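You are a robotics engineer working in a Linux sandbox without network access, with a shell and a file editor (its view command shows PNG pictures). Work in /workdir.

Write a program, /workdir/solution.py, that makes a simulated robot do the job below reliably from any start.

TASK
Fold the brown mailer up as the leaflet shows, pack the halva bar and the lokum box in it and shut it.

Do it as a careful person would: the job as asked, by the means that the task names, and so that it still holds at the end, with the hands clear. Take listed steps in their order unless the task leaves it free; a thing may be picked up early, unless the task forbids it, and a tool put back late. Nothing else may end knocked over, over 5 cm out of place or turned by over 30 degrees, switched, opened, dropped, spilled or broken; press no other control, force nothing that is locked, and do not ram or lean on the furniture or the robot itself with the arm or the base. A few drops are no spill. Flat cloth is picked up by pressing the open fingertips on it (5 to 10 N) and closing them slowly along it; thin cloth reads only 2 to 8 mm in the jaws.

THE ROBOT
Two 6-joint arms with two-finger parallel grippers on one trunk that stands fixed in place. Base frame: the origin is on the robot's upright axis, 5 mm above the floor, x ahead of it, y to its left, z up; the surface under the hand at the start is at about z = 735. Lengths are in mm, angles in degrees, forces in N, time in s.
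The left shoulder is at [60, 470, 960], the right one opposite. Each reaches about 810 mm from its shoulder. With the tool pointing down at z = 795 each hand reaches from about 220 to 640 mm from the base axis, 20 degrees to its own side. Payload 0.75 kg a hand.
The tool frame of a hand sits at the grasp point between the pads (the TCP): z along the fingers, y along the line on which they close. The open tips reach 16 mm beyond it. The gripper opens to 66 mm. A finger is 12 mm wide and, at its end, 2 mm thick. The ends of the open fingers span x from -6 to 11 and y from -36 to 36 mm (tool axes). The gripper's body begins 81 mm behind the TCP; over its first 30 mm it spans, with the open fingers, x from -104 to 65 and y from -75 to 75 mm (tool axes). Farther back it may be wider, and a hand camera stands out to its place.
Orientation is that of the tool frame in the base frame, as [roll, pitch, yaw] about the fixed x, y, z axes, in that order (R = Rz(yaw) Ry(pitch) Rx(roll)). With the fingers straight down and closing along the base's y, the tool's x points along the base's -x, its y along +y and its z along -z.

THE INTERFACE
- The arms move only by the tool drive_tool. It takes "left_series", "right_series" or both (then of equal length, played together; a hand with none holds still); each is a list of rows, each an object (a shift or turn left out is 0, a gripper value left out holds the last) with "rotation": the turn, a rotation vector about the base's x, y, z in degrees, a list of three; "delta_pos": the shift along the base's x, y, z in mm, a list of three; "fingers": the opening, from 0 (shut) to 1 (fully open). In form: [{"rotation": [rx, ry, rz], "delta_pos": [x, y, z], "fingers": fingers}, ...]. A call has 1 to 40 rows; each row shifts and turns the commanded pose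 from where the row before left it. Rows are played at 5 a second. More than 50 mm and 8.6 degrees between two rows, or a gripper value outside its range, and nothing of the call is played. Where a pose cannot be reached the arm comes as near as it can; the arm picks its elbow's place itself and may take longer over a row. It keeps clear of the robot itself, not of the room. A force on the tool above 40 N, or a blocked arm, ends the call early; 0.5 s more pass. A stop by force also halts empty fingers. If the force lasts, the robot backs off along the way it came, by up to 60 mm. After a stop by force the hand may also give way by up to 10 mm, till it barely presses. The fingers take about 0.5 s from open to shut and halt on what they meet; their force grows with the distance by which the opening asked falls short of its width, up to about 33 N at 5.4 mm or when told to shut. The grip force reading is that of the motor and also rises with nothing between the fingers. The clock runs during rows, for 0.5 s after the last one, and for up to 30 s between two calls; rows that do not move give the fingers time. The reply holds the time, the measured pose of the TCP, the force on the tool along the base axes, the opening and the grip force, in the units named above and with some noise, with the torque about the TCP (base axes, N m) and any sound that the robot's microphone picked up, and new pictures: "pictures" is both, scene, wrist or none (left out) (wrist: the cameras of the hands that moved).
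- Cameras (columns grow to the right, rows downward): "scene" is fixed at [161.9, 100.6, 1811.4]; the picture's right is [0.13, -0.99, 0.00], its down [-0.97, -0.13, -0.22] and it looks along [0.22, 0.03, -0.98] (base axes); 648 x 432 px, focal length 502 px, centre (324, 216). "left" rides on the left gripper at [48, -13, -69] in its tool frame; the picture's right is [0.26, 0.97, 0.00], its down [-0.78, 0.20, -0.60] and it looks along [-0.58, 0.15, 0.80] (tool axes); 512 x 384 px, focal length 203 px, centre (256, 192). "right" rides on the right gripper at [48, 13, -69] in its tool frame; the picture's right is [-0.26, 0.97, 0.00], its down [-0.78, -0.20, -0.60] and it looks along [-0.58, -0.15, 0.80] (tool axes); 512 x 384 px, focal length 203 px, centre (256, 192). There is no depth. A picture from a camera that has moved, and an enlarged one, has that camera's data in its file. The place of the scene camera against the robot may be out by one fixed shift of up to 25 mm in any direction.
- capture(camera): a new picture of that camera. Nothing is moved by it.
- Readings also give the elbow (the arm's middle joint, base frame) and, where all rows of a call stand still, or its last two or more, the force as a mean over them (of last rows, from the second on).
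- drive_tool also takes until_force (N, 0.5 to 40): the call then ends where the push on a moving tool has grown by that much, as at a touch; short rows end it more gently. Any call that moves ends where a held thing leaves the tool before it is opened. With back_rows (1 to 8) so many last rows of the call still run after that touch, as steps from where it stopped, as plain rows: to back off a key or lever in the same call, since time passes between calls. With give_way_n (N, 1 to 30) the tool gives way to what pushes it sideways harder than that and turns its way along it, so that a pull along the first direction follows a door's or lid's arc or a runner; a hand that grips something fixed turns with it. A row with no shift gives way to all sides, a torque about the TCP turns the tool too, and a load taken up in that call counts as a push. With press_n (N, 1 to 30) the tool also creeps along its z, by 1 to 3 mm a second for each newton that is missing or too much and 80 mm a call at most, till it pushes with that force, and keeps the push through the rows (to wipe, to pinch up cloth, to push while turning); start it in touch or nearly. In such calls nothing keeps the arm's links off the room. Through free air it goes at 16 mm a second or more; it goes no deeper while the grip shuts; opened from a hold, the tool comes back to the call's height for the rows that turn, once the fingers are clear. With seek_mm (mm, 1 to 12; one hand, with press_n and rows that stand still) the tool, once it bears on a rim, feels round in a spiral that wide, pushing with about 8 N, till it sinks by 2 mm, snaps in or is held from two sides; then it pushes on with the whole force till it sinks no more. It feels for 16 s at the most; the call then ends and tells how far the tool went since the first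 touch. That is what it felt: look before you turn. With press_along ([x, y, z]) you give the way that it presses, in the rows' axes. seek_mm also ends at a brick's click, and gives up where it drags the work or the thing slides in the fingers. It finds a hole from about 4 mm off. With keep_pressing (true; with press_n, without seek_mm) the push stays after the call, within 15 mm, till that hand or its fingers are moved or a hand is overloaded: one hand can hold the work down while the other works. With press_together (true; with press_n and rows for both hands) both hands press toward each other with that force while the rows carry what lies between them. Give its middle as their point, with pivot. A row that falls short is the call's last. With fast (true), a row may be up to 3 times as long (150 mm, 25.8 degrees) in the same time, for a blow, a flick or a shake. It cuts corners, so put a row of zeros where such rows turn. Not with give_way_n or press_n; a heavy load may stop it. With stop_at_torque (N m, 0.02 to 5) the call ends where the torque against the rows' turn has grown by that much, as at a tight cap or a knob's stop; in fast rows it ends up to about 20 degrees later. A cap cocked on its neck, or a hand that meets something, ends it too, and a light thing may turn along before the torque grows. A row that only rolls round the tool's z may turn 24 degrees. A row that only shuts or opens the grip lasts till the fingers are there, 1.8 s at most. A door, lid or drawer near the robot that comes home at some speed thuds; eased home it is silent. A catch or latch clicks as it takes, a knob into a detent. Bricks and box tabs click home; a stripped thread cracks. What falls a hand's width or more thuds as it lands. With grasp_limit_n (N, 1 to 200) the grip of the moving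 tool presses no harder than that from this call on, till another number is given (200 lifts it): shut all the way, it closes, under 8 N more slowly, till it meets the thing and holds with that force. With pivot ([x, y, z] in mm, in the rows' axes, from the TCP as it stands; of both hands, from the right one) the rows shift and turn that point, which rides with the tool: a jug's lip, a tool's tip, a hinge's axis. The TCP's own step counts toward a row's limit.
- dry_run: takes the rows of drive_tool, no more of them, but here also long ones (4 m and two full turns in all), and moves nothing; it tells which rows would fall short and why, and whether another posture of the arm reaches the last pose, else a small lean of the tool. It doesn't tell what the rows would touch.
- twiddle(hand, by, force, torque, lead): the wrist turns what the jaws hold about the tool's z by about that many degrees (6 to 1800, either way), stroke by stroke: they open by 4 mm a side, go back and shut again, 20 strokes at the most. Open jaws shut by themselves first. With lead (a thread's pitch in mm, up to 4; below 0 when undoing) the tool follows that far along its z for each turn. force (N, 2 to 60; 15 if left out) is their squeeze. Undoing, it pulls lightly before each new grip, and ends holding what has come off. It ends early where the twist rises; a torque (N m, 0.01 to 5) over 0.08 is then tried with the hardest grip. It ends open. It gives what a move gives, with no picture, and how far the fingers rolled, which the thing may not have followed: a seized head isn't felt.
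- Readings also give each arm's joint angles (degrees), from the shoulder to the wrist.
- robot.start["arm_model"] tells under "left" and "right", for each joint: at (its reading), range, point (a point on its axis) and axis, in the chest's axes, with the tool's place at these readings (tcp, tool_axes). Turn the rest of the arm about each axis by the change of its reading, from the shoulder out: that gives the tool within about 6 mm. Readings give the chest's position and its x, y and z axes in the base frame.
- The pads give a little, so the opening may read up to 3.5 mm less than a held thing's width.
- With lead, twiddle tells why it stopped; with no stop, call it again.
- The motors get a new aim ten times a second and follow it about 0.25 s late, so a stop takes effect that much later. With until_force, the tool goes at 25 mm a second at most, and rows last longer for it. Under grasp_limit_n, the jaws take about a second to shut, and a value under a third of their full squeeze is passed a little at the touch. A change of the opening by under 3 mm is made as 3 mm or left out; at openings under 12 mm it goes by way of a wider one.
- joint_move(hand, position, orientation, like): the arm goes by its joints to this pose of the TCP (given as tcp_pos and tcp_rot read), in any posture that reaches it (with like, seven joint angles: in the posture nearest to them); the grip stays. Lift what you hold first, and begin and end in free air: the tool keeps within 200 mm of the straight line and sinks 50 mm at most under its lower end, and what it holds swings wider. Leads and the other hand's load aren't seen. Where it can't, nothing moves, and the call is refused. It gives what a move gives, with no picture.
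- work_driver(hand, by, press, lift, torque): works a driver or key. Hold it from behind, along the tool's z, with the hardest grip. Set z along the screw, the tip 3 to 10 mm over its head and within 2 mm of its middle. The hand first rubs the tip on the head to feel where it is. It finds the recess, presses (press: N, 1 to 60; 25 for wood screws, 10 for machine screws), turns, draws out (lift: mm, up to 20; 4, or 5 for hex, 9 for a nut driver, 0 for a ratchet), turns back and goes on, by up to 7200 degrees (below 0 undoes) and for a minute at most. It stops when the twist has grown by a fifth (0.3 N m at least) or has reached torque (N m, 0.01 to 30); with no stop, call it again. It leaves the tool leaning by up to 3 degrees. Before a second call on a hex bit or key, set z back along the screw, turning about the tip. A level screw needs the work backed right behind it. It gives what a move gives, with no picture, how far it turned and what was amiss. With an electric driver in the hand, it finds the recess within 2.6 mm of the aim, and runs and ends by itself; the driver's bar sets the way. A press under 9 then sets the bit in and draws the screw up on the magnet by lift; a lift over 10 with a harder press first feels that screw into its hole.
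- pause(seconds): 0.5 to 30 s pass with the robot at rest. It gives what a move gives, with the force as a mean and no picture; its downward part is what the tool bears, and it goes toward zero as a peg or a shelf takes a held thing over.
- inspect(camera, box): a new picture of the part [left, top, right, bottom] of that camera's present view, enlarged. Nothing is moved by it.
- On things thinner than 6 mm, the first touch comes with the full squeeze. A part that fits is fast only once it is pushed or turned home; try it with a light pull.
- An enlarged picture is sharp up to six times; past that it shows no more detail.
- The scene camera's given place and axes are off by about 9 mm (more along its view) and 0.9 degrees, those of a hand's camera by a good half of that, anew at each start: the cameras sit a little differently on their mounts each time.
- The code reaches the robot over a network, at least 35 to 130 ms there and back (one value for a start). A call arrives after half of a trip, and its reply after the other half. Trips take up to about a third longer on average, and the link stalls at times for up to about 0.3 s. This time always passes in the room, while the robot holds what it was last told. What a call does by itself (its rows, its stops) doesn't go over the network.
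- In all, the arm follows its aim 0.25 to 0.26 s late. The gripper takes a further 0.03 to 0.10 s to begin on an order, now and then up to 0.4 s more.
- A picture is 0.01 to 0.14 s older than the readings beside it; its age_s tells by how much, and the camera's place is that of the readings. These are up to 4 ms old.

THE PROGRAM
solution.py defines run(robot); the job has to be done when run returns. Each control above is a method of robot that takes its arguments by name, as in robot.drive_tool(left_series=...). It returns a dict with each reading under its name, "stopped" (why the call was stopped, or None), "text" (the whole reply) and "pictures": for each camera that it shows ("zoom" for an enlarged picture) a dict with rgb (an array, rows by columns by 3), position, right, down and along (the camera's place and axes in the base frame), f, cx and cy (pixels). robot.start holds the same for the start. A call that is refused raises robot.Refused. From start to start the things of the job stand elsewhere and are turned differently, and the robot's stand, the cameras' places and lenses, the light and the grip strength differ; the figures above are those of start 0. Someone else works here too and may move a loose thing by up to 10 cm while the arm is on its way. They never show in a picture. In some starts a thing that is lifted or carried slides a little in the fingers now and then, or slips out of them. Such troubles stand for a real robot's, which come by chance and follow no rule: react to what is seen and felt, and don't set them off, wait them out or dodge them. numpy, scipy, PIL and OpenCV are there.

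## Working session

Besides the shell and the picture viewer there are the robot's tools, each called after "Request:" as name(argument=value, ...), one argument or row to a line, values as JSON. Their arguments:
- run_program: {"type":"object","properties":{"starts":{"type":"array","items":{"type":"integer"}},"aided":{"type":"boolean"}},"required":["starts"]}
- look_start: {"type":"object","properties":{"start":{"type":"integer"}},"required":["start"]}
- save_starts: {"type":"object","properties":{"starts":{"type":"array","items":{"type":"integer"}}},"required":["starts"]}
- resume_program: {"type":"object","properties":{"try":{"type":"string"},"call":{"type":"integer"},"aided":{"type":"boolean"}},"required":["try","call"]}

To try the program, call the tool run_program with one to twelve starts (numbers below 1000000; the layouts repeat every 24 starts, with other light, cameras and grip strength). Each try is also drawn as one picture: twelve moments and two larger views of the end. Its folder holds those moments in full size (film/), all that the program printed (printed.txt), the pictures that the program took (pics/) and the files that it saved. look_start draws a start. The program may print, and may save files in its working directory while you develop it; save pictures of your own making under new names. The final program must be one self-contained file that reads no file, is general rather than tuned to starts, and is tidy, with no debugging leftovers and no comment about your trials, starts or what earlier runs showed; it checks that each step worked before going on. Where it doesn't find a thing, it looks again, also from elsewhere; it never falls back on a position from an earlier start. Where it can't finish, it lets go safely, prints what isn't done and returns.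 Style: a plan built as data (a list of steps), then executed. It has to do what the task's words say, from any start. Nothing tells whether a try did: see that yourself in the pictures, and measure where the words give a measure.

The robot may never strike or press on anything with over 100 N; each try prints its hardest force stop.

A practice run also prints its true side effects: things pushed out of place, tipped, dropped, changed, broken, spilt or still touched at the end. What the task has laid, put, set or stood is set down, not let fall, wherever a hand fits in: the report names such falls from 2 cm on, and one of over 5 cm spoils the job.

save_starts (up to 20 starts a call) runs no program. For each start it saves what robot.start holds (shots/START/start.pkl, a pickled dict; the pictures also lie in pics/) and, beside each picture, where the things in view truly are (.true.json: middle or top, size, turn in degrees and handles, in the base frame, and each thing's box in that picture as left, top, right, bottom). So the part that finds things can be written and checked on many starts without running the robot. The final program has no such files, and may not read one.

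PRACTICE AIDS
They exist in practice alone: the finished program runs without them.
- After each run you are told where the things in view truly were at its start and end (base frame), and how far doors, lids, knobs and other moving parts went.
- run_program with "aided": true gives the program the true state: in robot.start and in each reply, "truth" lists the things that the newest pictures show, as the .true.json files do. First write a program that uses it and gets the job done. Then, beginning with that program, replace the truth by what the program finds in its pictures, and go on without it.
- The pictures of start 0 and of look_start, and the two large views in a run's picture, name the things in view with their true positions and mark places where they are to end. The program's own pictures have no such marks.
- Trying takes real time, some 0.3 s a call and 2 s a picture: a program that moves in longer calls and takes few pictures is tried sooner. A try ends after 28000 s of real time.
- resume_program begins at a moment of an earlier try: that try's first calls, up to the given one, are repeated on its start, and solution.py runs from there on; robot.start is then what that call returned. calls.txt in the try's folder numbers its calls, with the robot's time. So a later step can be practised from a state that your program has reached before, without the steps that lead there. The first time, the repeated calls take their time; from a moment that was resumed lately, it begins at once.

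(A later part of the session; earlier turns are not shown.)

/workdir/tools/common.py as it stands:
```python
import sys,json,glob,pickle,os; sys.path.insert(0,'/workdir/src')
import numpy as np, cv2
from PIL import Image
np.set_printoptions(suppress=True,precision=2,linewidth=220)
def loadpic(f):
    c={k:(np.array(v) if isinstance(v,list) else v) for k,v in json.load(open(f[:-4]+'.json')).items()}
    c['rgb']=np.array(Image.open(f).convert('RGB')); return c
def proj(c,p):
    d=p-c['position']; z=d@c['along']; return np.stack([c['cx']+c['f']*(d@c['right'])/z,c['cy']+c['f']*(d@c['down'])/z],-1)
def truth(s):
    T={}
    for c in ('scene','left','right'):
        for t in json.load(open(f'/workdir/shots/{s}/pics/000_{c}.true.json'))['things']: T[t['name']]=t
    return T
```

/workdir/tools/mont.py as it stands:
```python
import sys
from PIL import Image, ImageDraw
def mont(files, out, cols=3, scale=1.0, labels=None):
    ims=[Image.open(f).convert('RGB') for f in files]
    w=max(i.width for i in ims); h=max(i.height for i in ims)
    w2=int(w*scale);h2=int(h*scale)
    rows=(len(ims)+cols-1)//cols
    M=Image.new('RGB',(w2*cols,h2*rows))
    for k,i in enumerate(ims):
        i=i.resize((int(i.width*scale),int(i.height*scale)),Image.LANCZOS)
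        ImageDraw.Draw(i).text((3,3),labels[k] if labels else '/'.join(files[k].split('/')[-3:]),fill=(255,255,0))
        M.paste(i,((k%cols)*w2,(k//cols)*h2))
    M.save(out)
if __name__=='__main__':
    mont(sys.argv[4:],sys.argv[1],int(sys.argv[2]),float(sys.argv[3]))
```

```bash
cd /workdir && cat src/job.py exp/hooks.py exp/x.py tools/build.py tools/last.sh
```

```text
# ---------------------------------------------------------------- the job

ROUGH_TABLE = 737.0
TABLE, TOP = -CARD / 2, CARD / 2


def own(side, point, lean=0.0, toward=0.0, camera=180.0, gap=0.0):
    """A pose written for the right hand, mirrored for the left one."""
    s = SIDE[side]
    return hand_pose(np.multiply(point, [1, s, 1]), lean, s * toward, s * camera, gap)


def sliding_paths(stages):
    """Fingertip paths on two small panels that take the blank through as many of these stages as can be."""
    spots = [(s * x, y, TOP) for s in (-1, 1) for x, y in ((120, -88), (135, 0), (195, 0), (120, 88), (112, 190))]
    tracks = [np.array([stage.to_base(spot) for stage in stages]) for spot in spots]

    def poses(side, track):
        ways = np.gradient(track, axis=0)
        ways /= np.linalg.norm(ways, axis=1, keepdims=True) + 0.2
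        return [hand_pose(point, 15, -100 * SIDE[side], force=3.6 * way - 8 * UP) for point, way in zip(track, ways)]

    room = {side: [np.minimum([570 - stretch(side, pose) for pose in poses(side, track)], track[:, 0] - 255)
                   for track in tracks] for side in SIDE}
    choices = []
    for i, left in enumerate(tracks):
        for j, right in enumerate(tracks):
            margin = np.minimum.accumulate(np.min([room['left'][i], room['right'][j], (left - right)[:, 1] - 170], 0))
            count = int((margin > 0).sum())
            choices.append((count, margin[count - 1], i, j))
    count, _, i, j = max(choices)
    if count < 2:
        raise Trouble('the blank is out of reach')
    return {'left': poses('left', tracks[i][:count]), 'right': poses('right', tracks[j][:count])}


class Job:
    def __init__(self, robot):
        self.robot = robot
        self.arms = Arms(robot)
        self.eyes = Eyes(robot, self.arms)
        self.mailer = None

    def rest(self, *sides):
        self.arms.move({side: own(side, (330, -300, 900), 10, -90, 240, OPEN) for side in sides or SIDE}, step=45)

    def calibrate(self):
        """Look at the flat blank from several sides to learn where the hands and the cameras truly are."""
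        arms, eyes = self.arms, self.eyes
        self.rest()
        arms.measure_lag()
        views = [eyes.take('scene', np.array([360, 0, ROUGH_TABLE]), 300)]
        for side in SIDE:
            for post in (((330, -150, 880), 0, 0, 250), ((290, -60, 840), 40, -80, 180),
                         ((300, -20, 860), 0, 0, 160), ((360, -60, 860), 25, 170, 215),
                         ((420, -120, 870), 0, 0, 330), ((380, -130, 840), 25, -45, 290)):
                arms.move({side: [own(side, *post, OPEN)] * 3}, step=45)
                views.append(eyes.take(side))
            self.rest(side)
        for name in ('scene', *SIDE):
            same = [view for view in views if view.name == name]
            eyes.white[name] = table_white(same, ROUGH_TABLE)
            for view in same:
                view.balance(eyes.white[name])
        self.mailer, match = find_blank(views[0], ROUGH_TABLE)
        misfit = eyes.calibrate(views, self.mailer)
        print(round(match, 2), misfit.max() * 10)

    def look(self):
        view = self.eyes.take('scene', np.array([350, 0, self.mailer.place[2]]), 290)
        self.mailer, match = find_blank(view, self.mailer.place[2])
        for reach in (8, 4):
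            points, found, normals = blank_edges(view, self.mailer, reach)

            def misfit(x):
                self.mailer.place[[0, 1, 3]] = x
                return ((view.project(self.mailer.to_base(points)) - found) * normals).sum(1)
            misfit(least_squares(misfit, self.mailer.place[[0, 1, 3]], loss='cauchy').x)

    def slide_blank(self, x, y, yaw):
        """Slide and turn the flat blank under one fingertip of each hand."""
        for _ in range(7):
            self.look()
            print(self.mailer.place)
            place = self.mailer.place
            way = np.array([x - place[0], y - place[1], 0, wrap(yaw - place[3])])
            if abs(way[3]) < 5 and np.linalg.norm(way[:2]) < 12:
                return
            paths = sliding_paths([Mailer(place + k * way) for k in np.linspace(0, 1, 11)])
            self.arms.settle({side: [shifted(path[0], 50 * UP), shifted(path[0], 5 * UP)]
                              for side, path in paths.items()}, within=4)
            self.arms.move({side: [shifted(path[0]), shifted(path[0], force=-8 * UP), *path,
                                   shifted(path[-1], force=-8 * UP), shifted(path[-1]), shifted(path[-1], 40 * UP)]
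                            for side, path in paths.items()}, step=12, start='onward')
            self.rest()
        raise Trouble('the blank does not slide into place')

import pickle,builtins,traceback,time,base64,zlib
_LOG=open('out.txt','w'); _MV=open('moves.txt','w')
def print(*a):
    builtins.print(*a,file=_LOG,flush=True); builtins.print(*a,file=_MV,flush=True)
np.set_printoptions(suppress=True,precision=1,linewidth=200)
A=lambda *v: np.array(v,float)
def short(n): return ''.join(w[0].upper() if w in SIDE else w[0] if (w in('front','back') and 'ear' in n) else w[:2].capitalize() if ' ' in n else w for w in n.split())
def true_name(n):
    n=n.replace('brown mailer ','')
    for a,b in ((' wall top',' top'),(' wall',''),('lid wing','wing'),('tuck flap','flap')): n=n.replace(a,b)
    return n
class Proxy:
    def __init__(s,robot,n=0):
        s._r=robot; s.n=n; s.start=robot.start; s.Refused=robot.Refused; s.angles={}; s.place=None; s.tilt=0; s.things={}; s.fresh=set(); s.told={}; s.pics=[]; s.log=[]; s.note(robot.start)
    def note(s,r):
        if r.get('pictures'): s.fresh={true_name(t['name']) for t in r.get('truth',[])}
        for t in r.get('truth',[]) if r.get('pictures') else []:
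            s.things[t['name']]=t
            if 'now' in t: s.angles[true_name(t['name'])]=t['now']
            if t['name']=='brown mailer': s.place=np.r_[t['centre'],t['yaw']]; s.tilt=t['tilt']
    def __getattr__(s,name):
        f=getattr(s._r,name)
        def call(**kw):
            s.n+=1; r=f(**kw); s.note(r)
            if name=='drive_tool':
                s.log.append((s.n,kw,{k:v for k,v in r.items() if k not in('pictures','truth')}))
                ex=[l[:230] for l in r['text'].split('\n') if not l.startswith(('time_s','left_','right_','chest','stops so far','left joints','right joints'))]
                if ex: builtins.print('   !',s.n,ex,file=_MV,flush=True)
                ex=[l for l in ex if not any(k in l for k in('pressed','keeps pressing','pushes with'))]
                if ex: builtins.print('   !',s.n,ex,file=_LOG,flush=True)
            return r
        return call
    def tell(s,tag=''):
        if s.place is None: return
        new={k:f'{s.angles[k]:.0f}'+'?'*(k not in s.fresh) for k in PANELS if k in s.angles}
        print(s.n,'  TRUE',tag,s.place,f'tilt{s.tilt}' if s.tilt else '',' '.join(f'{short(k)}={v}' for k,v in new.items() if k in('front','back') or abs(s.angles[k]-s.told.get(k,0))>1.6 or (tag=='' and abs(s.angles[k])>3)))
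        s.told.update({k:v for k,v in s.angles.items() if abs(v-s.told.get(k,0))>1.6})
_move=Arms.move
def move(s,paths,*a,**kw):
    try: _move(s,paths,*a,**kw)
    finally: builtins.print(s.robot.n,'P' if 'press_n' in kw else ' ',*[f"{h[0]} {JOB.mailer.from_base(s.tip(h)) if JOB.mailer else s.tip(h)} e{(s.tip(h)-s.aim[h][:3])@_R()} F{s.force(h)@_R()} w{s.reading[h+'_width']}" for h in paths],file=_MV,flush=True)
def _R(): return rz(np.radians(JOB.mailer.place[3])) if JOB.mailer else np.eye(3)
Arms.move=move
def snap(tag='',cam='scene',at=(0,0,30),radius=200):
    v=JOB.eyes.take(cam,JOB.mailer.to_base(at),radius) if cam=='scene' else JOB.eyes.take(cam)
    JOB.robot.tell(tag)
def here(h,tag=''):
    a=JOB.arms; w=a.where(h,a.aim[h][7]); print('    ',tag,h[0],JOB.mailer.from_base(w[:3]),'e',(w-a.aim[h])[:3]@_R(),(w-a.aim[h])[3:5]@_R()[:2,:2],'F',a.force(h)@_R(),'w',w[6])
def use_truth():
    JOB.mailer.place[[0,1,3]]=JOB.robot.place[[0,1,3]]+JOB.off[[0,1,3]]; JOB.mailer.angles=dict(JOB.robot.angles)
def state(job):
    return dict(arms={k:v for k,v in vars(job.arms).items() if k not in('robot','reading')},error=job.eyes.error,white=job.eyes.white,mailer=job.mailer and (job.mailer.place,job.mailer.angles),
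        extra={k:v for k,v in vars(job).items() if k not in('robot','arms','eyes','mailer')},n=job.robot.n,angles=job.robot.angles)
def run(robot):
    global JOB
    st=pickle.loads(zlib.decompress(base64.b64decode(STATE))) if STATE else None
    robot=Proxy(robot,st['n'] if st else 0); JOB=job=Job(robot); states={}
    if st:
        vars(job.arms).update(st['arms']); job.eyes.error=st['error']; job.eyes.white=st['white']; job.mailer=Mailer(*st['mailer']); vars(job).update(st['extra'])
        robot.angles={**st['angles'],**robot.angles}
    for k,(name,step,*args) in list(enumerate(PLAN))[FIRST:LAST]:
        print(f'== {k} {name} (call {robot.n}, {job.arms.reading.get("time_s")} s)')
        try: step(job,*args)
        except Exception as e:
            print('FAILED',repr(e) if isinstance(e,Trouble) else traceback.format_exc()[-900:])
            if job.mailer: snap('fail')
            break
        states[k+1]=pickle.dumps(state(job)); pickle.dump(states,open('states.pkl','wb'))
    pickle.dump(robot.log,open('log.pkl','wb'))
    print('end',robot.n,job.arms.reading.get('time_s'))
def look(job,cam='scene'):
    snap('',cam,radius=300); use_truth()
def wait(job,t=9): job.arms.reading=job.robot.pause(seconds=t)
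def pinch(job,h,name,camera,along,L,top=58,press=14):
  for _ in range(4):
    arms=job.arms; a=job.mailer[name]
    if a>22: return
    S=Section(job.mailer,name,camera,along); E=L*np.cos(np.radians(a)); g=min(OPEN,E+7)
    arms.settle({h:[S.pose(A(E+4,90),2.6,g,1),S.pose(A(E+4,TABLE+5),2.6,g,1)]})
    arms.move({h:[S.pose(A(E+4,TABLE),2.6,g,1),S.pose(A(E+3,TABLE),2.6,g,1,(0,-press))]},start='onward')
    gap=arms.clamp(h,20,E-6); ff=arms.reading[h+'_finger_force']
    at=S.of(arms.where(h,-S.camera)[:3]); out=S.of(arms.where(h,S.camera)[:3])
    def P(l,gap=gap,f=press,up=0): return S.pose(at+A(0,up+2*np.sin(np.radians(-l))),l,gap,-1,(0,-f))
    arms.aim[h]=P(2.6)
    try:
        arms.move({h:[P(l) for l in (1,-1,-6,-20,a-top+3)]},start='onward'); snap('top',h)
        print('pinch',at,out,gap,ff,arms.reading[h+'_width'],arms.reading[h+'_finger_force'],arms.force(h))
        arms.move({h:P(a-35)},start='onward')
    except Trouble: pass
    arms.release(h,OPEN)
    arms.move({h:[P(a-30,OPEN,0),P(a-20,OPEN,0,12),P(0,OPEN,0,90)]},start='onward'); look(job,h)
  raise Trouble('flat')
def slide(job):
    job.slide_blank(350,-50,-162); job.off=job.mailer.place-job.robot.place; job.off[3]=wrap(job.off[3]); print(job.off)
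def lift(job):
    pinch(job,'right','front',1,35,61); pinch(job,'right','flap',-1,35,55); job.rest('right')
def wall(place): return Section(Mailer(place),'front',1,35,-10)
def held(place,a,r=38,gap=3,force=(0,0)):
    return wall(place).pose(polar(r,a),90-a,gap,0,force)
def front(job):
    look(job); assert job.mailer['front']>20; arms,m=job.arms,job.mailer; h='left'; z=m.place[2]
    arms.settle({h:[shifted(held(m.place,36,90,44),60*UP),held(m.place,36,80,44),held(m.place,36,38,30)]})
    arms.aim[h][6]=arms.clamp(h,33); here(h,'grip')
    p0,p1,p2=m.place.copy(),A(345,150,z,-172),A(345,-30,z,-172)
    arms.move({h:[held(p0+(p1-p0)*k,a,force=(0,-f)) for k,a,f in ((0,45,2),(.25,60,3),(.5,75,3),(.75,90,4),(1,105,4),(1,120,4),(1,140,5),(1,149,6))]},start='onward'); m.place=p1; here(h); wait(job); snap('folded')
    arms.move({h:[held(p1+(p2-p1)*k,a,force=(0,-f)) for k,a,f in ((0,120,3),(.2,100,2),(.5,88,1),(1,86,0))]},start='onward'); m.place=p2; here(h); snap('carried')
    job.p2=p2.copy()
def back(job):
    look(job); arms,m=job.arms,job.mailer; h='right'; r=24
    S=Section(m,'flap',-1,35)
    arms.settle({h:[S.pose(A(70,110),52,44),S.pose(polar(75,36),52,44),S.pose(polar(r,38),52,24)]})
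    arms.aim[h][6]=arms.clamp(h,33); here(h,'grip')
    S=Section(m,'back',-1,35); L=arms.aim['left']
    def P(t,H):
        b=np.interp(t,(0,15,30,60),(36,12,-6,-20))
        return S.pose(polar(177,t)+polar(r,t+b)-A(H*2.5*np.sin(np.radians(t))**2,0),90-t-b,3,0,(-H,0))
    inward=heading(m.place[3]+90)
    for ts in (((8,0),(18,1),(30,2),(45,3),(60,4),(78,4.3),(98,4.2)),((78,2.6),(62,1.3),(54,0))):
        arms.move({h:[P(*t) for t in ts],'left':[shifted(L,force=t[1]*inward) for t in ts]},start='onward'); snap(str(ts[-1]),radius=260)
        if ts[-1][1]: wait(job,7)
    arms.release(h,40); arms.move({h:S.pose(polar(265,50),52,40)}); snap('free',radius=260)
def over(job):
    look(job); arms,m=job.arms,job.mailer; h='right'
    S=Section(m,'back',-1,35)
    def F(t,k): return k*polar(min(crease(190,t),6.8*(t-44))/60,t+105)
    def P(t,k=1): return S.pose(polar(np.interp(t,(90,140),(76,62)),t)+polar(4,t-90),np.interp(t,(70,100,160),(70,50,15)),0,0,F(t,k))
    def Q(t,k=1): return held(job.p2,np.interp(t,(90,135,150),(90,38,33)),38,force=(F(t,k)[0],0))
    arms.move({h:[S.pose(A(200,130),53),S.pose(A(170,25),53),S.pose(A(80,20),55),S.pose(A(56,56),70)]}); snap('under',radius=260)
    for ts in ((60,72,85,100,115,128,140,146),):
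        arms.move({h:[P(t) for t in ts],'left':[Q(t) for t in ts]},start='onward',step=12); here(h); snap(str(ts[-1]),radius=260)
    wait(job); ts=(135,120,100,80)
    arms.move({h:[P(t,max(0,(t-85)/75)) for t in ts]+[S.pose(A(100,100),60)],'left':[Q(t,max(0,(t-85)/75)) for t in ts]},start='onward',step=12); snap('free',radius=260)
    job.rest(h)
def carry(job):
    arms,m=job.arms,job.mailer; h='left'; p2=job.p2; p3=A(355,0,p2[2],-90)
    arms.move({h:[held(p2+(p3-p2)*k,88,38) for k in np.linspace(.2,1,5)]},start='onward'); m.place=p3
    arms.release(h,30); arms.move({h:held(p3,88,120,30)}); job.rest(h); look(job)

def sided(m,h,point,lean=0,toward=0,camera=90,gap=0,finger=0,force=(0,0,0)):
    s=SIDE[h]; k=A(s,1,1)
    return m.pose(k*point,lean,90+s*(toward-90),90+s*(camera-90),gap,finger*s,k*force)
def hold(job,h,pose,force=22):
    arms=job.arms
    arms.settle({h:[shifted(pose,110*UP),shifted(pose,4*UP)]}); arms.move({h:[pose,shifted(pose,force=-force*UP)]},start='onward'); here(h,'hold')
def unhold(job,h):
    arms=job.arms; p=arms.aim[h]
    arms.move({h:[shifted(p),shifted(p,10*UP),shifted(p,110*UP)]},start='onward')
def sidelift(job):
    look(job)
    for h in SIDE:
        pinch(job,h,h+' inner',SIDE[h],-5,57.8); job.rest(h)
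    look(job)
def ears(job,h,top):
    look(job); arms,m=job.arms,job.mailer; o=OTHER[h]; s=SIDE[h]
    hold(job,o,sided(m,h,(-38,-5,TOP+1.5),20,180,0,66),21)
    for wall,e in (('back',1),('front',-1)):
        name=f'{h} {wall} ear'
        def P(a,k=1,out=0):
            R,t=panel_frames({wall:np.interp(a,(0,50),(m[wall],90)),name:a})[name]
            p=R@A(s*(95+38),e*(59+np.interp(a,(0,140),(24,13))),-7-out)+t
            f=k*min(1,a/30)*1.6*R[:,2]
            return sided(m,h,p*A(s,1,1),*((40,-18*max(a,0)/140) if e>0 else (35,10)),-20,force=f*A(s,1,1))
        arms.settle({h:[shifted(P(0,0,20),90*UP+45*s*heading(m.place[3])),shifted(P(0,0,20),35*s*heading(m.place[3])),P(0,0,20)]},within=4)
        arms.move({h:[P(a) for a in np.linspace(0,top,7)]},start='onward',step=15); wait(job); snap(str(top))
        arms.move({h:[P(top-25,.5),P(top-50,0),P(68,0),shifted(P(68,0),80*UP)]},start='onward'); snap('rest')
    unhold(job,o); job.rest()
def W(m,h,p,l,g,t=0,f=(0,0)): return Section(m,h+' outer',-SIDE[h],-3,t).pose(A(*p),l,g,-1,f)
def square(job,h):
    look(job); arms,m=job.arms,job.mailer; o=OTHER[h]; s=SIDE[h]
    hold(job,o,sided(m,h,(-38,-5,TOP+1.5),20,180,0,66),21); snap('.')
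    B=lambda x,y,z=125,f=0: sided(m,h,(x,y,z),60,15,-20,force=(0,-f,0))
    arms.move({h:[B(200,125),B(105,125)]}); arms.move({h:[B(105,58,f=1)]},start='onward',step=15); snap('in'); wait(job,3)
    arms.move({h:[B(105,110),B(200,110)]},start='onward'); snap('out')
    F=lambda x,y,z=42,f=0: sided(m,h,(x,y,z),35,0,-20,force=(0,f,0))
    arms.move({h:[F(150,-100,110),F(125,-100),F(75,-100)]}); arms.move({h:F(75,-65,f=2)},start='onward',step=15); snap('in'); wait(job,3)
    arms.move({h:[F(75,-95),F(110,-95,110)]},start='onward'); snap('out')
def grip_front(job,o):
    arms,m=job.arms,job.mailer; s=SIDE[o]; S=Section(m,'front',-s,35*s,20*s); a=m['front']
    G=lambda a,r,g,f=(0,0): S.pose(polar(r,a),90-a,g,0,f)
    arms.settle({o:[G(a,110,40),G(a,28,30)]}); arms.aim[o][6]=arms.clamp(o,33)
    arms.move({o:[G(a,28,3,-10*polar(1,a)),G(92,28,3,(0,-14))]},start='onward'); here(o)
def roll(job,h):
    look(job); arms,m=job.arms,job.mailer; o=OTHER[h]; s=SIDE[h]
    unhold(job,o); grip_front(job,o); snap('.'); use_truth()
    P=lambda *a: W(m,h,*a)
    arms.settle({h:[P((140,90),48,0),P((135,8),48,0)]})
    for path in ([P((112,8),48,0),P((85,56),48,0),P((50,89),45,10,-3,(-1,0))],[P((4,100),40,35,-5,(-1,0)),P((-35,91),35,55,-5,(-1,-1))],[P((-46,69),22,52,-6,(0,-1))]):
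        arms.move({h:path},start='onward',step=15); here(h); snap('.')
def home(job,h):
    arms,m=job.arms,job.mailer; o=OTHER[h]; P=lambda *a: W(m,h,*a)
    for path in ([P((-42,49),8,46,-8,(0,-1)),P((-34,35),3,37,-10,(0,-1))],[P((-25,28),0,28,-10,(0,-2))],[P((-16,23),0,19,-10,(0,-3))]):
        arms.move({h:path},start='onward',step=6); here(h); snap('.')
    print(arms.clamp(h,33)); snap('.')
    arms.move({h:P((-9,20),0,11,-10,(0,-20))},start='onward',step=6); here(h); snap('.'); snap('.',h)
PLAN[1:]=[('slide',slide),('lift',lift),('lift',lift),('front',front),('back',back),('over',over),('carry',carry)]
PLAN+=[('sidelift',sidelift),('ears',ears,'left',143),('ears',ears,'right',143),('square',square,'right'),('roll',roll,'right'),('home',home,'right')]
"""build.py [first[:last]] [run folder to resume from] [extra file] ; 'final' builds the plain program"""
import sys,pickle,base64,zlib,glob,os
a=sys.argv[1:]
src=''.join(open(f'/workdir/src/{m}.py').read() for m in('kin','model','arms','see','track','job','plan') if os.path.exists(f'/workdir/src/{m}.py'))
if a[:1]!=['final']:
    rng=(a[0] if a else '0').split(':'); first=int(rng[0]); last=int(rng[1]) if len(rng)>1 else None
    st=''
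    src+=open('/workdir/exp/hooks.py').read()
    for x in a[1:]:
        if x.endswith('.py'): src+=open(x).read()
        else:
            d=glob.glob(f'/workdir/runs/{x}*')[0]; S=pickle.load(open(d+'/states.pkl','rb')); b=S[max(k for k in S if k<=first)]; st=base64.b64encode(zlib.compress(b)).decode(); print('resume',os.path.basename(d),'call',pickle.loads(b)['n'])
    src+=f'\nFIRST,LAST,STATE={first},{last},{st!r}\n'
compile(src,'solution.py','exec'); open('/workdir/solution.py','w').write(src)
#!/bin/bash
# last.sh [cols] [scale] [n] : print + montage of the last run's pictures
N=$(ls /workdir/runs | tail -1 | cut -d_ -f1)
for R in /workdir/runs/${N}_*; do echo $R; cat $R/out.txt; done
python3 /workdir/tools/mont.py /workdir/view/a.png ${1:-4} ${2:-0.6} $(for R in /workdir/runs/${N}_*; do ls $R/pics/*.png | grep -v /000_ | sort -V | tail -${3:-12}; done)
```

```bash
cd /workdir && cat src/see.py src/plan.py && ls runs | tail -8 && cat runs/057*/out.txt && ls runs/057*/pics runs/057*
```

```text
# ---------------------------------------------------------------- pictures
# Colours are (log red/green, log green/blue), counted from the colour of the table.

CARD_COLOUR = np.array([0.16, 0.24])
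SWEETS = {'halva bar': ((110, 45, 18), (-0.31, 0.49)), 'lokum box': ((100, 48, 19), (0.45, -0.16))}


class View:
    """A picture with its camera: `axes` holds the picture's right, down and along as columns."""

    def __init__(self, name, picture, reading):
        self.name, self.reading = name, reading
        self.rgb = np.asarray(picture['rgb'])
        self.focal, self.centre = picture['f'], np.array([picture['cx'], picture['cy']]) - 0.5
        self.position = np.array(picture['position'], float)
        self.axes = np.column_stack([picture['right'], picture['down'], picture['along']])
        self.size = np.array(self.rgb.shape[1::-1])
        log = np.log(cv2.GaussianBlur(self.rgb.astype(np.float32), (0, 0), 0.7) + 2)
        self.colour, self.light = log[..., :2] - log[..., 1:], np.exp(log[..., 1])

    def balance(self, white):
        self.colour = self.colour - white[:2].astype(np.float32)
        self.light = self.light / np.float32(white[2])

    def project(self, points):
        d = (points - self.position) @ self.axes
        return self.focal * d[..., :2] / np.maximum(d[..., 2:], 1.0) + self.centre

    def onto(self, pixels, height):
        """The points at this height that lie behind these pixels."""
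        rays = np.c_[(pixels - self.centre) / self.focal, np.ones(len(pixels))] @ self.axes.T
        return self.position + rays * (height - self.position[2]) / rays[:, 2:]

    def shows(self, pixels, margin=2):
        return ((pixels >= margin) & (pixels < self.size - 1 - margin)).all(-1)

    def brown(self):
        """About 1 on card and 0 on the table."""
        return np.clip((self.colour / CARD_COLOUR).min(-1), -0.2, 1.1).astype(np.float32)


def sample(image, pixels):
    return map_coordinates(image, [pixels[..., 1], pixels[..., 0]], order=1)


def table_white(views, height):
    """Colour and brightness of the table, which is the brightest large thing in front of the robot."""
    grid = np.stack(np.meshgrid(np.arange(240, 570, 5), np.arange(-480, 480, 5), [height]), -1).reshape(-1, 3)
    seen = []
    for view in views:
        pixels = view.project(grid)
        columns, rows = pixels[view.shows(pixels)].astype(int).T
        seen.append(np.c_[view.colour[rows, columns], view.light[rows, columns]])
    seen = np.concatenate(seen)
    seen = seen[seen[:, 2] < 245]
    return np.median(seen[seen[:, 2] >= np.percentile(seen[:, 2], 75)], axis=0)


def find_steps(image, pixels, normals, reach, usable=None):
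    """Along each normal, the place where the image falls most within `reach` pixels, and that fall."""
    along = np.arange(-reach - 4, reach + 4.1, 0.5)
    line = pixels[:, None] + along[None, :, None] * normals[:, None]
    kernel = np.linspace(4, -4, 17) * np.exp(-np.linspace(4, -4, 17) ** 2 / 6)
    fall = np.lib.stride_tricks.sliding_window_view(sample(image, line), 17, 1) @ kernel / kernel[:8].sum()
    if usable is not None:
        fine = sample(usable, line) > 0.9
        fall *= fine[:, :-16] & fine[:, 14:-2] & fine[:, 16:]
    k, best = np.arange(len(pixels)), fall[:, 1:-1].argmax(1) + 1
    before, top, after = fall[k, best - 1], fall[k, best], fall[k, best + 1]
    shift = along[best + 8] + 0.25 * np.clip((after - before) / np.maximum(2 * top - before - after, 1e-6), -1, 1)
    return pixels + shift[:, None] * normals, top * (top >= np.maximum(before, after))


def picture_normals(view, points, tangents, outward):
    """Pixels of edge points, and the edges' unit normals in the picture on the side of `outward`."""
    pixels = view.project(points)
    normals = (view.project(points + 0.1 * tangents) - pixels)[:, ::-1] * [1, -1]
    normals /= np.linalg.norm(normals, axis=1, keepdims=True) + 1e-9
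    return pixels, normals * np.sign(((view.project(points + 0.1 * outward) - pixels) * normals).sum(1))[:, None]


def blank_outline():
    """Points on the outline of the flat blank, with their outward normals."""
    outlines = [np.array(panel[3], np.float32) for panel in PANELS.values()]
    found = []
    for outline in outlines:
        for a, b in zip(outline, np.roll(outline, -1, 0)):
            length = np.linalg.norm(b - a)
            normal, count = np.array([b[1] - a[1], a[0] - b[0]]) / length, max(1, int(length / 4))
            for point in a + (b - a) * (np.arange(count)[:, None] + 0.5) / count:
                if all(cv2.pointPolygonTest(other, (point + d * normal).tolist(), False) < 0
                       for other in outlines for d in (1, 6)):
                    found.append([*point, 0, *normal, 0])
    found = np.array(found)
    tabs = (np.abs(found[:, 0]) > 223) & (np.abs(np.abs(found[:, 1]) - 31) < 13)
    return found[~tabs, :3], found[~tabs, 3:]


def finger_outline():
    """Points, tangents and outward directions on the outline that the open fingers show to their camera."""
    found = []
    for s in (-1, 1):
        for corner, tangent, outward, lengths in (
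                ((8.48, s * 34.52, 15.64), (0.21, s * 0.42, -1), (1, 0, 0), np.arange(3, 36, 3)),
                ((-1.46, s * 33, 15.64), (-0.33, s * 0.09, -1), (-1, 0, 0), np.arange(3, 36, 3)),
                ((3.5, s * 33, 15.64), (1, 0, 0), (0, 0, 1), (-2.5, -1, 0, 1, 2.5))):
            found += [np.r_[np.add(corner, np.multiply(tangent, d)), tangent, outward] for d in lengths]
    return np.hsplit(np.array(found), 3)


BLANK, FINGERS = blank_outline(), finger_outline()


def find_blank(view, height):
    """The flat blank's rough place in a picture from above, and the share of its shape that matches."""
    cell, low = 4.0, np.array([-160.0, -660.0])
    grid = np.stack(np.meshgrid(low[0] + cell * np.arange(270), low[1] + cell * np.arange(330), [height],
                                indexing='ij'), -1)[:, :, 0]
    evidence = sample(np.clip(2 * view.brown() - 1, -1, 1) * (view.light > 0.33), view.project(grid))
    best = (-np.inf, None)
    for yaw in range(-180, 180, 3):
        shape = np.zeros((161, 161), np.uint8)
        for *_, outline in PANELS.values():
            corners = np.array(outline) @ rz(np.radians(yaw))[:2, :2].T / cell + 80
            cv2.fillPoly(shape, [np.round(corners[:, ::-1] * 16).astype(np.int32)], 1, shift=4)
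        shape = 2 * shape.astype(np.float32) - cv2.dilate(shape, np.ones((11, 11), np.uint8))
        _, score, _, at = cv2.minMaxLoc(cv2.matchTemplate(evidence, shape / np.abs(shape).sum(), cv2.TM_CCORR))
        if score > best[0]:
            best = score, Mailer([*(low + cell * (np.array(at[::-1]) + 80)), height, yaw])
    return best[::-1]


def blank_edges(view, mailer, reach):
    """Points of the flat blank's outline, where the picture shows them, and the outline's normals there."""
    points, outward = BLANK
    R = rz(np.radians(mailer.place[3]))
    facing = ((mailer.from_base(view.position) - points) * outward).sum(1) > 0
    points = points + np.where(facing, -CARD / 2, CARD / 2)[:, None] * UP
    pixels, normals = picture_normals(view, mailer.to_base(points), np.cross(UP, outward) @ R.T, outward @ R.T)
    found, fall = find_steps(view.brown(), pixels, normals, reach, (view.light > 0.28).astype(np.float32))
    return points[fall > 0.45], found[fall > 0.45], normals[fall > 0.45]


def find_sweet(view, name, table):
    """(x, y, azimuth of the long side) of a sweet that lies at this height, or None if it isn't seen whole."""
    size, colour = map(np.array, SWEETS[name])
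    share = view.colour @ colour / (colour @ colour)
    stray = np.abs(view.colour @ [colour[1], -colour[0]]) / (colour @ colour)
    mask = ((share > 0.45) & (stray < 0.55 * share) & (view.light > 0.13)).astype(np.uint8)
    mask = cv2.morphologyEx(mask, cv2.MORPH_CLOSE, np.ones((5, 5), np.uint8))
    corners = np.array([(x, y, z) for x in (-0.5, 0.5) for y in (-0.5, 0.5) for z in (0, 1)]) * size
    for contour in sorted(cv2.findContours(mask, cv2.RETR_EXTERNAL, cv2.CHAIN_APPROX_NONE)[0],
                          key=cv2.contourArea, reverse=True)[:6]:
        if cv2.contourArea(contour) < 60:
            break
        hull = cv2.convexHull(contour)[:, 0].astype(float)
        (x, y), (a, b), yaw = cv2.minAreaRect(view.onto(hull, table + size[2])[:, :2].astype(np.float32))
        if not (150 < x < 750 and abs(y) < 750 and 0.5 < a * b / size[0] / size[1] < 2.5):
            continue
        ways = np.array([heading(angle)[:2] for angle in range(0, 360, 10)]).T
        scale = (np.array([x, y, table]) - view.position) @ view.axes[:, 2] / view.focal

        def misfit(place):
            drawn = view.project(corners @ rz(np.radians(place[2])).T + [place[0], place[1], table])
            return ((drawn @ ways).max(0) - (hull @ ways).max(0) - 0.5) * scale

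        fit = least_squares(misfit, [x, y, yaw + (90 if b > a else 0)], loss='soft_l1')
        if np.sqrt(np.mean(fit.fun ** 2)) < 2.5 + scale:
            return fit.x
    return None


class Eyes:
    """Takes pictures and knows, once calibrated, where the cameras truly are."""

    def __init__(self, robot, arms):
        self.robot, self.arms = robot, arms
        scene = View('scene', robot.capture(camera='scene')['pictures']['scene'], None)
        self.scene, self.given = scene, (scene.position, scene.axes)
        self.error = {name: np.zeros(6) for name in ('scene', *SIDE)}
        self.white = {}

    def mount(self, side):
        """A hand camera's place and axes in the tool frame."""
        s, error = SIDE[side], self.error[side]
        axes = Rotation.from_euler('xyz', [-36.7, 0, 90 + 14.8 * s], degrees=True).as_matrix()
        return np.array([48, 12.6 * s, -68.5]) + error[:3], turn(np.radians(error[3:])) @ axes

    def locate(self, view):
        if view.name == 'scene':
            error = self.error['scene']
            view.position, view.axes = self.given[0] + error[:3], turn(np.radians(error[3:])) @ self.given[1]
        else:
            (tcp, R), (position, axes) = self.arms.tool(view.name, view.reading), self.mount(view.name)
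            view.position, view.axes = tcp + R @ position, R @ axes
        return view

    def take(self, name, about=None, radius=300.0):
        """A new picture; for the scene camera, `about` a point enlarges the part around it."""
        if about is None:
            picture = self.robot.capture(camera=name)['pictures'][name]
        else:
            whole = self.locate(self.scene)
            half = min(whole.focal * radius / np.linalg.norm(about - whole.position) / whole.size[1], 0.5) * whole.size
            middle = np.clip(whole.project(about), half, whole.size - half)
            box = np.r_[middle - half, middle + half].astype(int).tolist()
            picture = self.robot.inspect(camera=name, box=box)['pictures']['zoom']
        view = self.locate(View(name, picture, self.arms.reading))
        if name in self.white:
            view.balance(self.white[name])
        return view

    def find_fingers(self, side, views):
        """Place a hand camera against its own open fingers, which stay dark in all its pictures."""
        dark = -np.log(np.percentile([view.light for view in views], 75, axis=0))
        view = views[0]

        def drawn(error):
            self.error[side] = error
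            view.position, view.axes = self.mount(side)
            return picture_normals(view, *FINGERS)

        def contrast(error):
            pixels, normals = drawn(error)
            return np.sum((sample(dark, pixels - 6 * normals) - sample(dark, pixels + 6 * normals))
                          * view.shows(pixels, 7))

        span = np.arange(-15, 16, 3.0)
        error = max((np.array([x, y, z, 0, 0, 0]) for x in span for y in span for z in span), key=contrast)
        for reach in (8, 4, 3):
            pixels, normals = drawn(error)
            found, fall = find_steps(-np.exp(-dark), pixels, normals, reach)
            use = (fall > 0.15) & view.shows(pixels, reach + 4)
            error = least_squares(lambda e: np.r_[((drawn(e)[0] - found) * normals).sum(1)[use], e[3:] / 0.5],
                                  error, loss='soft_l1').x
        drawn(error)
        return FINGERS[0][use], found[use], normals[use]

    def calibrate(self, views, mailer):
        """Fit the joints' zeros, the cameras' places and the flat blank's place to pictures of the blank."""
        fingers = {side: self.find_fingers(side, [view for view in views if view.name == side]) for side in SIDE}
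        lens = next(view for view in views if view.name != 'scene')
        edges = [self.match_blank(self.locate(view), mailer) for view in views]
        spread = np.r_[[2, 0.6, 0.6, 4, 2, 3] * 2, [8, 8, 8, 0.4, 0.4, 0.4] * 2, [15, 15, 15, 0.8, 0.8, 0.8]]

        def misfit(x):
            self.arms.zero = dict(zip(SIDE, np.radians(x[:12]).reshape(2, 6)))
            self.error = dict(zip((*SIDE, 'scene'), x[12:30].reshape(3, 6)))
            mailer.place = x[30:]
            parts = [x[:30] / spread]
            for side, (points, found, normals) in fingers.items():
                lens.position, lens.axes = self.mount(side)
                parts.append(((lens.project(points) - found) * normals).sum(1) * 2)
            for view, (points, found, normals) in zip(views, edges):
                parts.append(((self.locate(view).project(mailer.to_base(points)) - found) * normals).sum(1) / 3)
            return parts

        x = np.r_[np.degrees(np.r_[self.arms.zero['left'], self.arms.zero['right']]),
                  self.error['left'], self.error['right'], self.error['scene'], mailer.place]
        for reach, softness in ((10, 3.0), (5, 1.0), (4, 1.0)):
            x = least_squares(lambda x: np.concatenate(misfit(x)), x, loss='cauchy', f_scale=softness,
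                              x_scale=np.r_[spread, 10, 10, 10, 1], max_nfev=25).x
            left = [3 * np.median(np.abs(part)) if len(part) > 30 else np.inf for part in misfit(x)[3:]]
            edges = [blank_edges(self.locate(view), mailer, reach) for view in views]
        return np.array(left)

    @staticmethod
    def match_blank(view, mailer):
        """The blank's edges in a picture whose camera is only roughly known."""
        position, axes, x = view.position, view.axes, np.zeros(6)
        for reach in (40, 30, 20, 12, 6):
            points, found, normals = blank_edges(view, mailer, reach)

            def misfit(x):
                view.position, view.axes = position + 30 * x[:3], turn(0.1 * x[3:]) @ axes
                return np.r_[((view.project(mailer.to_base(points)) - found) * normals).sum(1), x * reach / 2]

            x = least_squares(misfit, x, loss='cauchy', f_scale=reach / 5, max_nfev=15).x
            misfit(x)
        return blank_edges(view, mailer, 4)


PLAN = [
    ('find the mailer', Job.calibrate),
    ('turn the blank', Job.slide_blank, 320, -45, -155),
]


def run(robot):
    job = Job(robot)
    for name, step, *arguments in PLAN:
        step(job, *arguments)
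050_start22
051_start22
052_start22
053_start22
054_start22
055_start22
056_start22
057_start22
== 12 roll (call 232, 541.7 s)
233   TRUE  [361.  -1. 743. -89.]  front=74 back=81 lid=2 flap=-3? LfEa=85 LbEa=82 LIn=26 RfEa=94 RbEa=82 RWi=10? RIn=26?
      l [-34.6 -57.   28. ] e [0.4 1.  0. ] [0.1 0.1] F [-5.8 -4.5 16.8] w 2.0
240   TRUE . [362.   1. 743. -87.]  front=92 back=80
      r [146.9  -1.7  88.5] e [-1.3  1.3 -0.5] [ 0.3 -0.1] F [ 1.2  3.3 -3.8] w 10.1
244   TRUE . [362.   1. 743. -88.]  front=92 back=80 ROu=42 RTo=8 RIn=44
      r [60.8 -3.3 91.2] e [-2.4 -0.3  0.2] [0.6 0.2] F [ 5.5 -5.6  3.1] w 54.9
246   TRUE . [362.   1. 743. -88.]  front=92 back=79 RbEa=89 ROu=87 RTo=11 RIn=52
      r [51.4 -3.  68.8] e [-0.8 -0.  -0.2] [0.6 0.2] F [ 6.7 -4.5  3.6] w 51.9
248   TRUE . [362.   1. 743. -88.]  front=92 back=79 ROu=90 RTo=13 RIn=76
== 13 home (call 248, 567.2 s)
      r [62.5 -1.8 36.5] e [-1.7  1.2  1.5] [ 0.5 -0.2] F [ 8.9 -4.5  3.6] w 37.1
250   TRUE . [362.   1. 743. -88.]  front=92 back=78 RTo=10 RIn=125
      r [69.4 -2.1 33.8] e [-3.8  0.9  5.8] [ 0.9 -0.2] F [ 8.7 -5.6 11.3] w 29.4
252   TRUE . [362.   1. 743. -87.]  front=92 back=78 RTo=18 RIn=127
      r [73.1 -2.1 30.9] e [-9.1  0.9  7.9] [ 1.  -0.7] F [ 1.  -1.7 15.9] w 25.5
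254   TRUE . [362.   1. 743. -87.]  front=92 back=78 RTo=26
19.0
256   TRUE . [362.   1. 743. -87.]  front=92 back=79 RTo=36 RIn=125
      r [89.5 -1.7 25.7] e [0.3 1.3 5.7] [ 0.3 -0.3] F [ 1.7 -1.2 32.8] w 8.8
258   TRUE . [362.   1. 743. -87.]  front=92 back=80 RfEa=90 RWi=7 RTo=55
259   TRUE . [362.   1. 743. -87.]  front=92 back=80 RIn=123
end 259 575.4
runs/057_start22:
calls.txt
film
film.png
log.pkl
moves.txt
out.txt
pics
printed.txt
solution.py
states.pkl

runs/057_start22/pics:
281_zoom.json
281_zoom.png
282_scene.json
282_scene.png
283_zoom.json
283_zoom.png
290_zoom.json
290_zoom.png
294_zoom.json
294_zoom.png
296_zoom.json
296_zoom.png
298_zoom.json
298_zoom.png
300_zoom.json
300_zoom.png
303_zoom.json
303_zoom.png
305_zoom.json
305_zoom.png
307_zoom.json
307_zoom.png
309_zoom.json
309_zoom.png
310_right.json
310_right.png
```

```bash
cd /workdir && bash tools/last.sh 3 0.8 6 | tail -3; cat tools/geo.py
```

```text
258   TRUE . [362.   1. 743. -87.]  front=92 back=80 RfEa=90 RWi=7 RTo=55
259   TRUE . [362.   1. 743. -87.]  front=92 back=80 RIn=123
end 259 575.4
from common import *
for m in('kin','model','arms','see'): exec(open(f'/workdir/src/{m}.py').read())
from scipy.spatial import ConvexHull
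A=lambda *v: np.array(v,float)
def box(x,y,z): return [(a,b,c) for a in x for b in y for c in z]
def parts(side,gap):
    P={}
    for s,n in((1,'f+'),(-1,'f-')):
        g=gap/2; P[n]=box((-2,8.5),(s*g,s*(g+3)),(16,))+box((-24,22),(s*g,s*(g+28)),(-50,))+box((-20,20),(s*g,s*(g+28)),(-81,))
    P['rail']=box((-20,20),(-75,75),(-81,-108)); P['body']=box((-32,32),(-38,38),(-100,-225))
    P['cam']=box((20,65),(13*SIDE[side]-16,13*SIDE[side]+16),(-68,-100)); P['cube']=box((-128,-78),(-23,23),(-98,-145)); P['arm']=box((-90,-30),(-12,12),(-125,-150))
    return {k:np.array(v,float) for k,v in P.items()}
def hulls(side,pose):
    t,R=tool_frame(pose); return {k:v@R.T+t for k,v in parts(side,pose[6]).items()}
GRID={}
for n,(_,_,_,o) in PANELS.items():
    o=np.array(o,np.float32); g=[(x,y,0) for x in np.arange(o[:,0].min(),o[:,0].max(),4) for y in np.arange(o[:,1].min(),o[:,1].max(),4) if cv2.pointPolygonTest(o,(float(x),float(y)),False)>=0]
    for a,b in zip(o,np.roll(o,-1,0)): g+=[(*p,0) for p in np.linspace(a,b,2+int(np.linalg.norm(b-a)/2))]
    GRID[n]=np.array(g)
LIM=np.array([[-175,175],[-104,70],[2,178],[-175,175],[-105,126],[-175,175]])
LIKE={h:np.radians([40,20,100,0,50,30]) for h in SIDE}
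def check(side,pose,m,other=None,near=5,tag=''):
    q=inverse(side,*tool_frame(pose),LIKE[side]); q=q if q[4]>0 else np.r_[q[:3],q[3]-np.copysign(np.pi,q[3]),-q[4],q[5]-np.copysign(np.pi,q[5])]; out=[]; H=hulls(side,pose); Rs,ts=m.frames()
    for k,v in H.items():
        eq=ConvexHull(v).equations
        if v[:,2].min()-m.place[2]<near+2 and k[0]!='f': out.append(f'{k}/table {v[:,2].min()-m.place[2]-1.5:.0f}')
        for n,R,t in zip(PANELS,Rs,ts):
            d=((GRID[n]@R.T+t)@eq[:,:3].T+eq[:,3]).max(1).min()-1.5
            if d<near: out.append(f'{k}/{n} {d:.0f}')
        if other is not None:
            for k2,v2 in hulls(OTHER[side],other).items():
                e2=ConvexHull(v2).equations; d=max((v2@eq[:,:3].T+eq[:,3]).min(0).max(),(v@e2[:,:3].T+e2[:,3]).min(0).max())
                if d<25: out.append(f'{k}/OTHER {k2} {d:.0f}')
    d=np.degrees(q); t,R=tool_frame(pose); bad=(d<LIM[:,0]+6)|(d>LIM[:,1]-6); bad[4]|=abs(d[4])<12
    print(tag,side[0],'q',d.round().astype(int).tolist(),'LIMIT' if bad.any() else '',f'str{stretch(side,pose):.0f} minX{min(v[:,0].min() for v in H.values()):.0f}','; '.join(out))
def run_state(run):
    d=glob.glob(f'/workdir/runs/{run}*')[0]; S=pickle.load(open(d+'/states.pkl','rb')); return d,pickle.loads(S[max(S)])
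if __name__=='__main__':
    d,st=run_state('025'); r=pickle.load(open(d+'/log.pkl','rb'))[-1][2]
    class Rb: start=r
    arms=Arms(Rb); arms.zero=st['arms']['zero']; E=Eyes.__new__(Eyes); E.arms=arms; E.error=st['error']
    v=View('scene',loadpic(d+'/pics/134_zoom.png'),r); E.given=(v.position,v.axes); E.locate(v)
    img=cv2.resize((255*(v.rgb/255.)**.6).astype(np.uint8),None,fx=3,fy=3,interpolation=cv2.INTER_CUBIC)
    for k,p in hulls('left',arms.where('left')).items(): cv2.polylines(img,[cv2.convexHull((v.project(p)*3+1).astype(np.int32))],True,(255,0,0),1)
    Image.fromarray(img[150:850,400:1300]).save('view/a.png')
```

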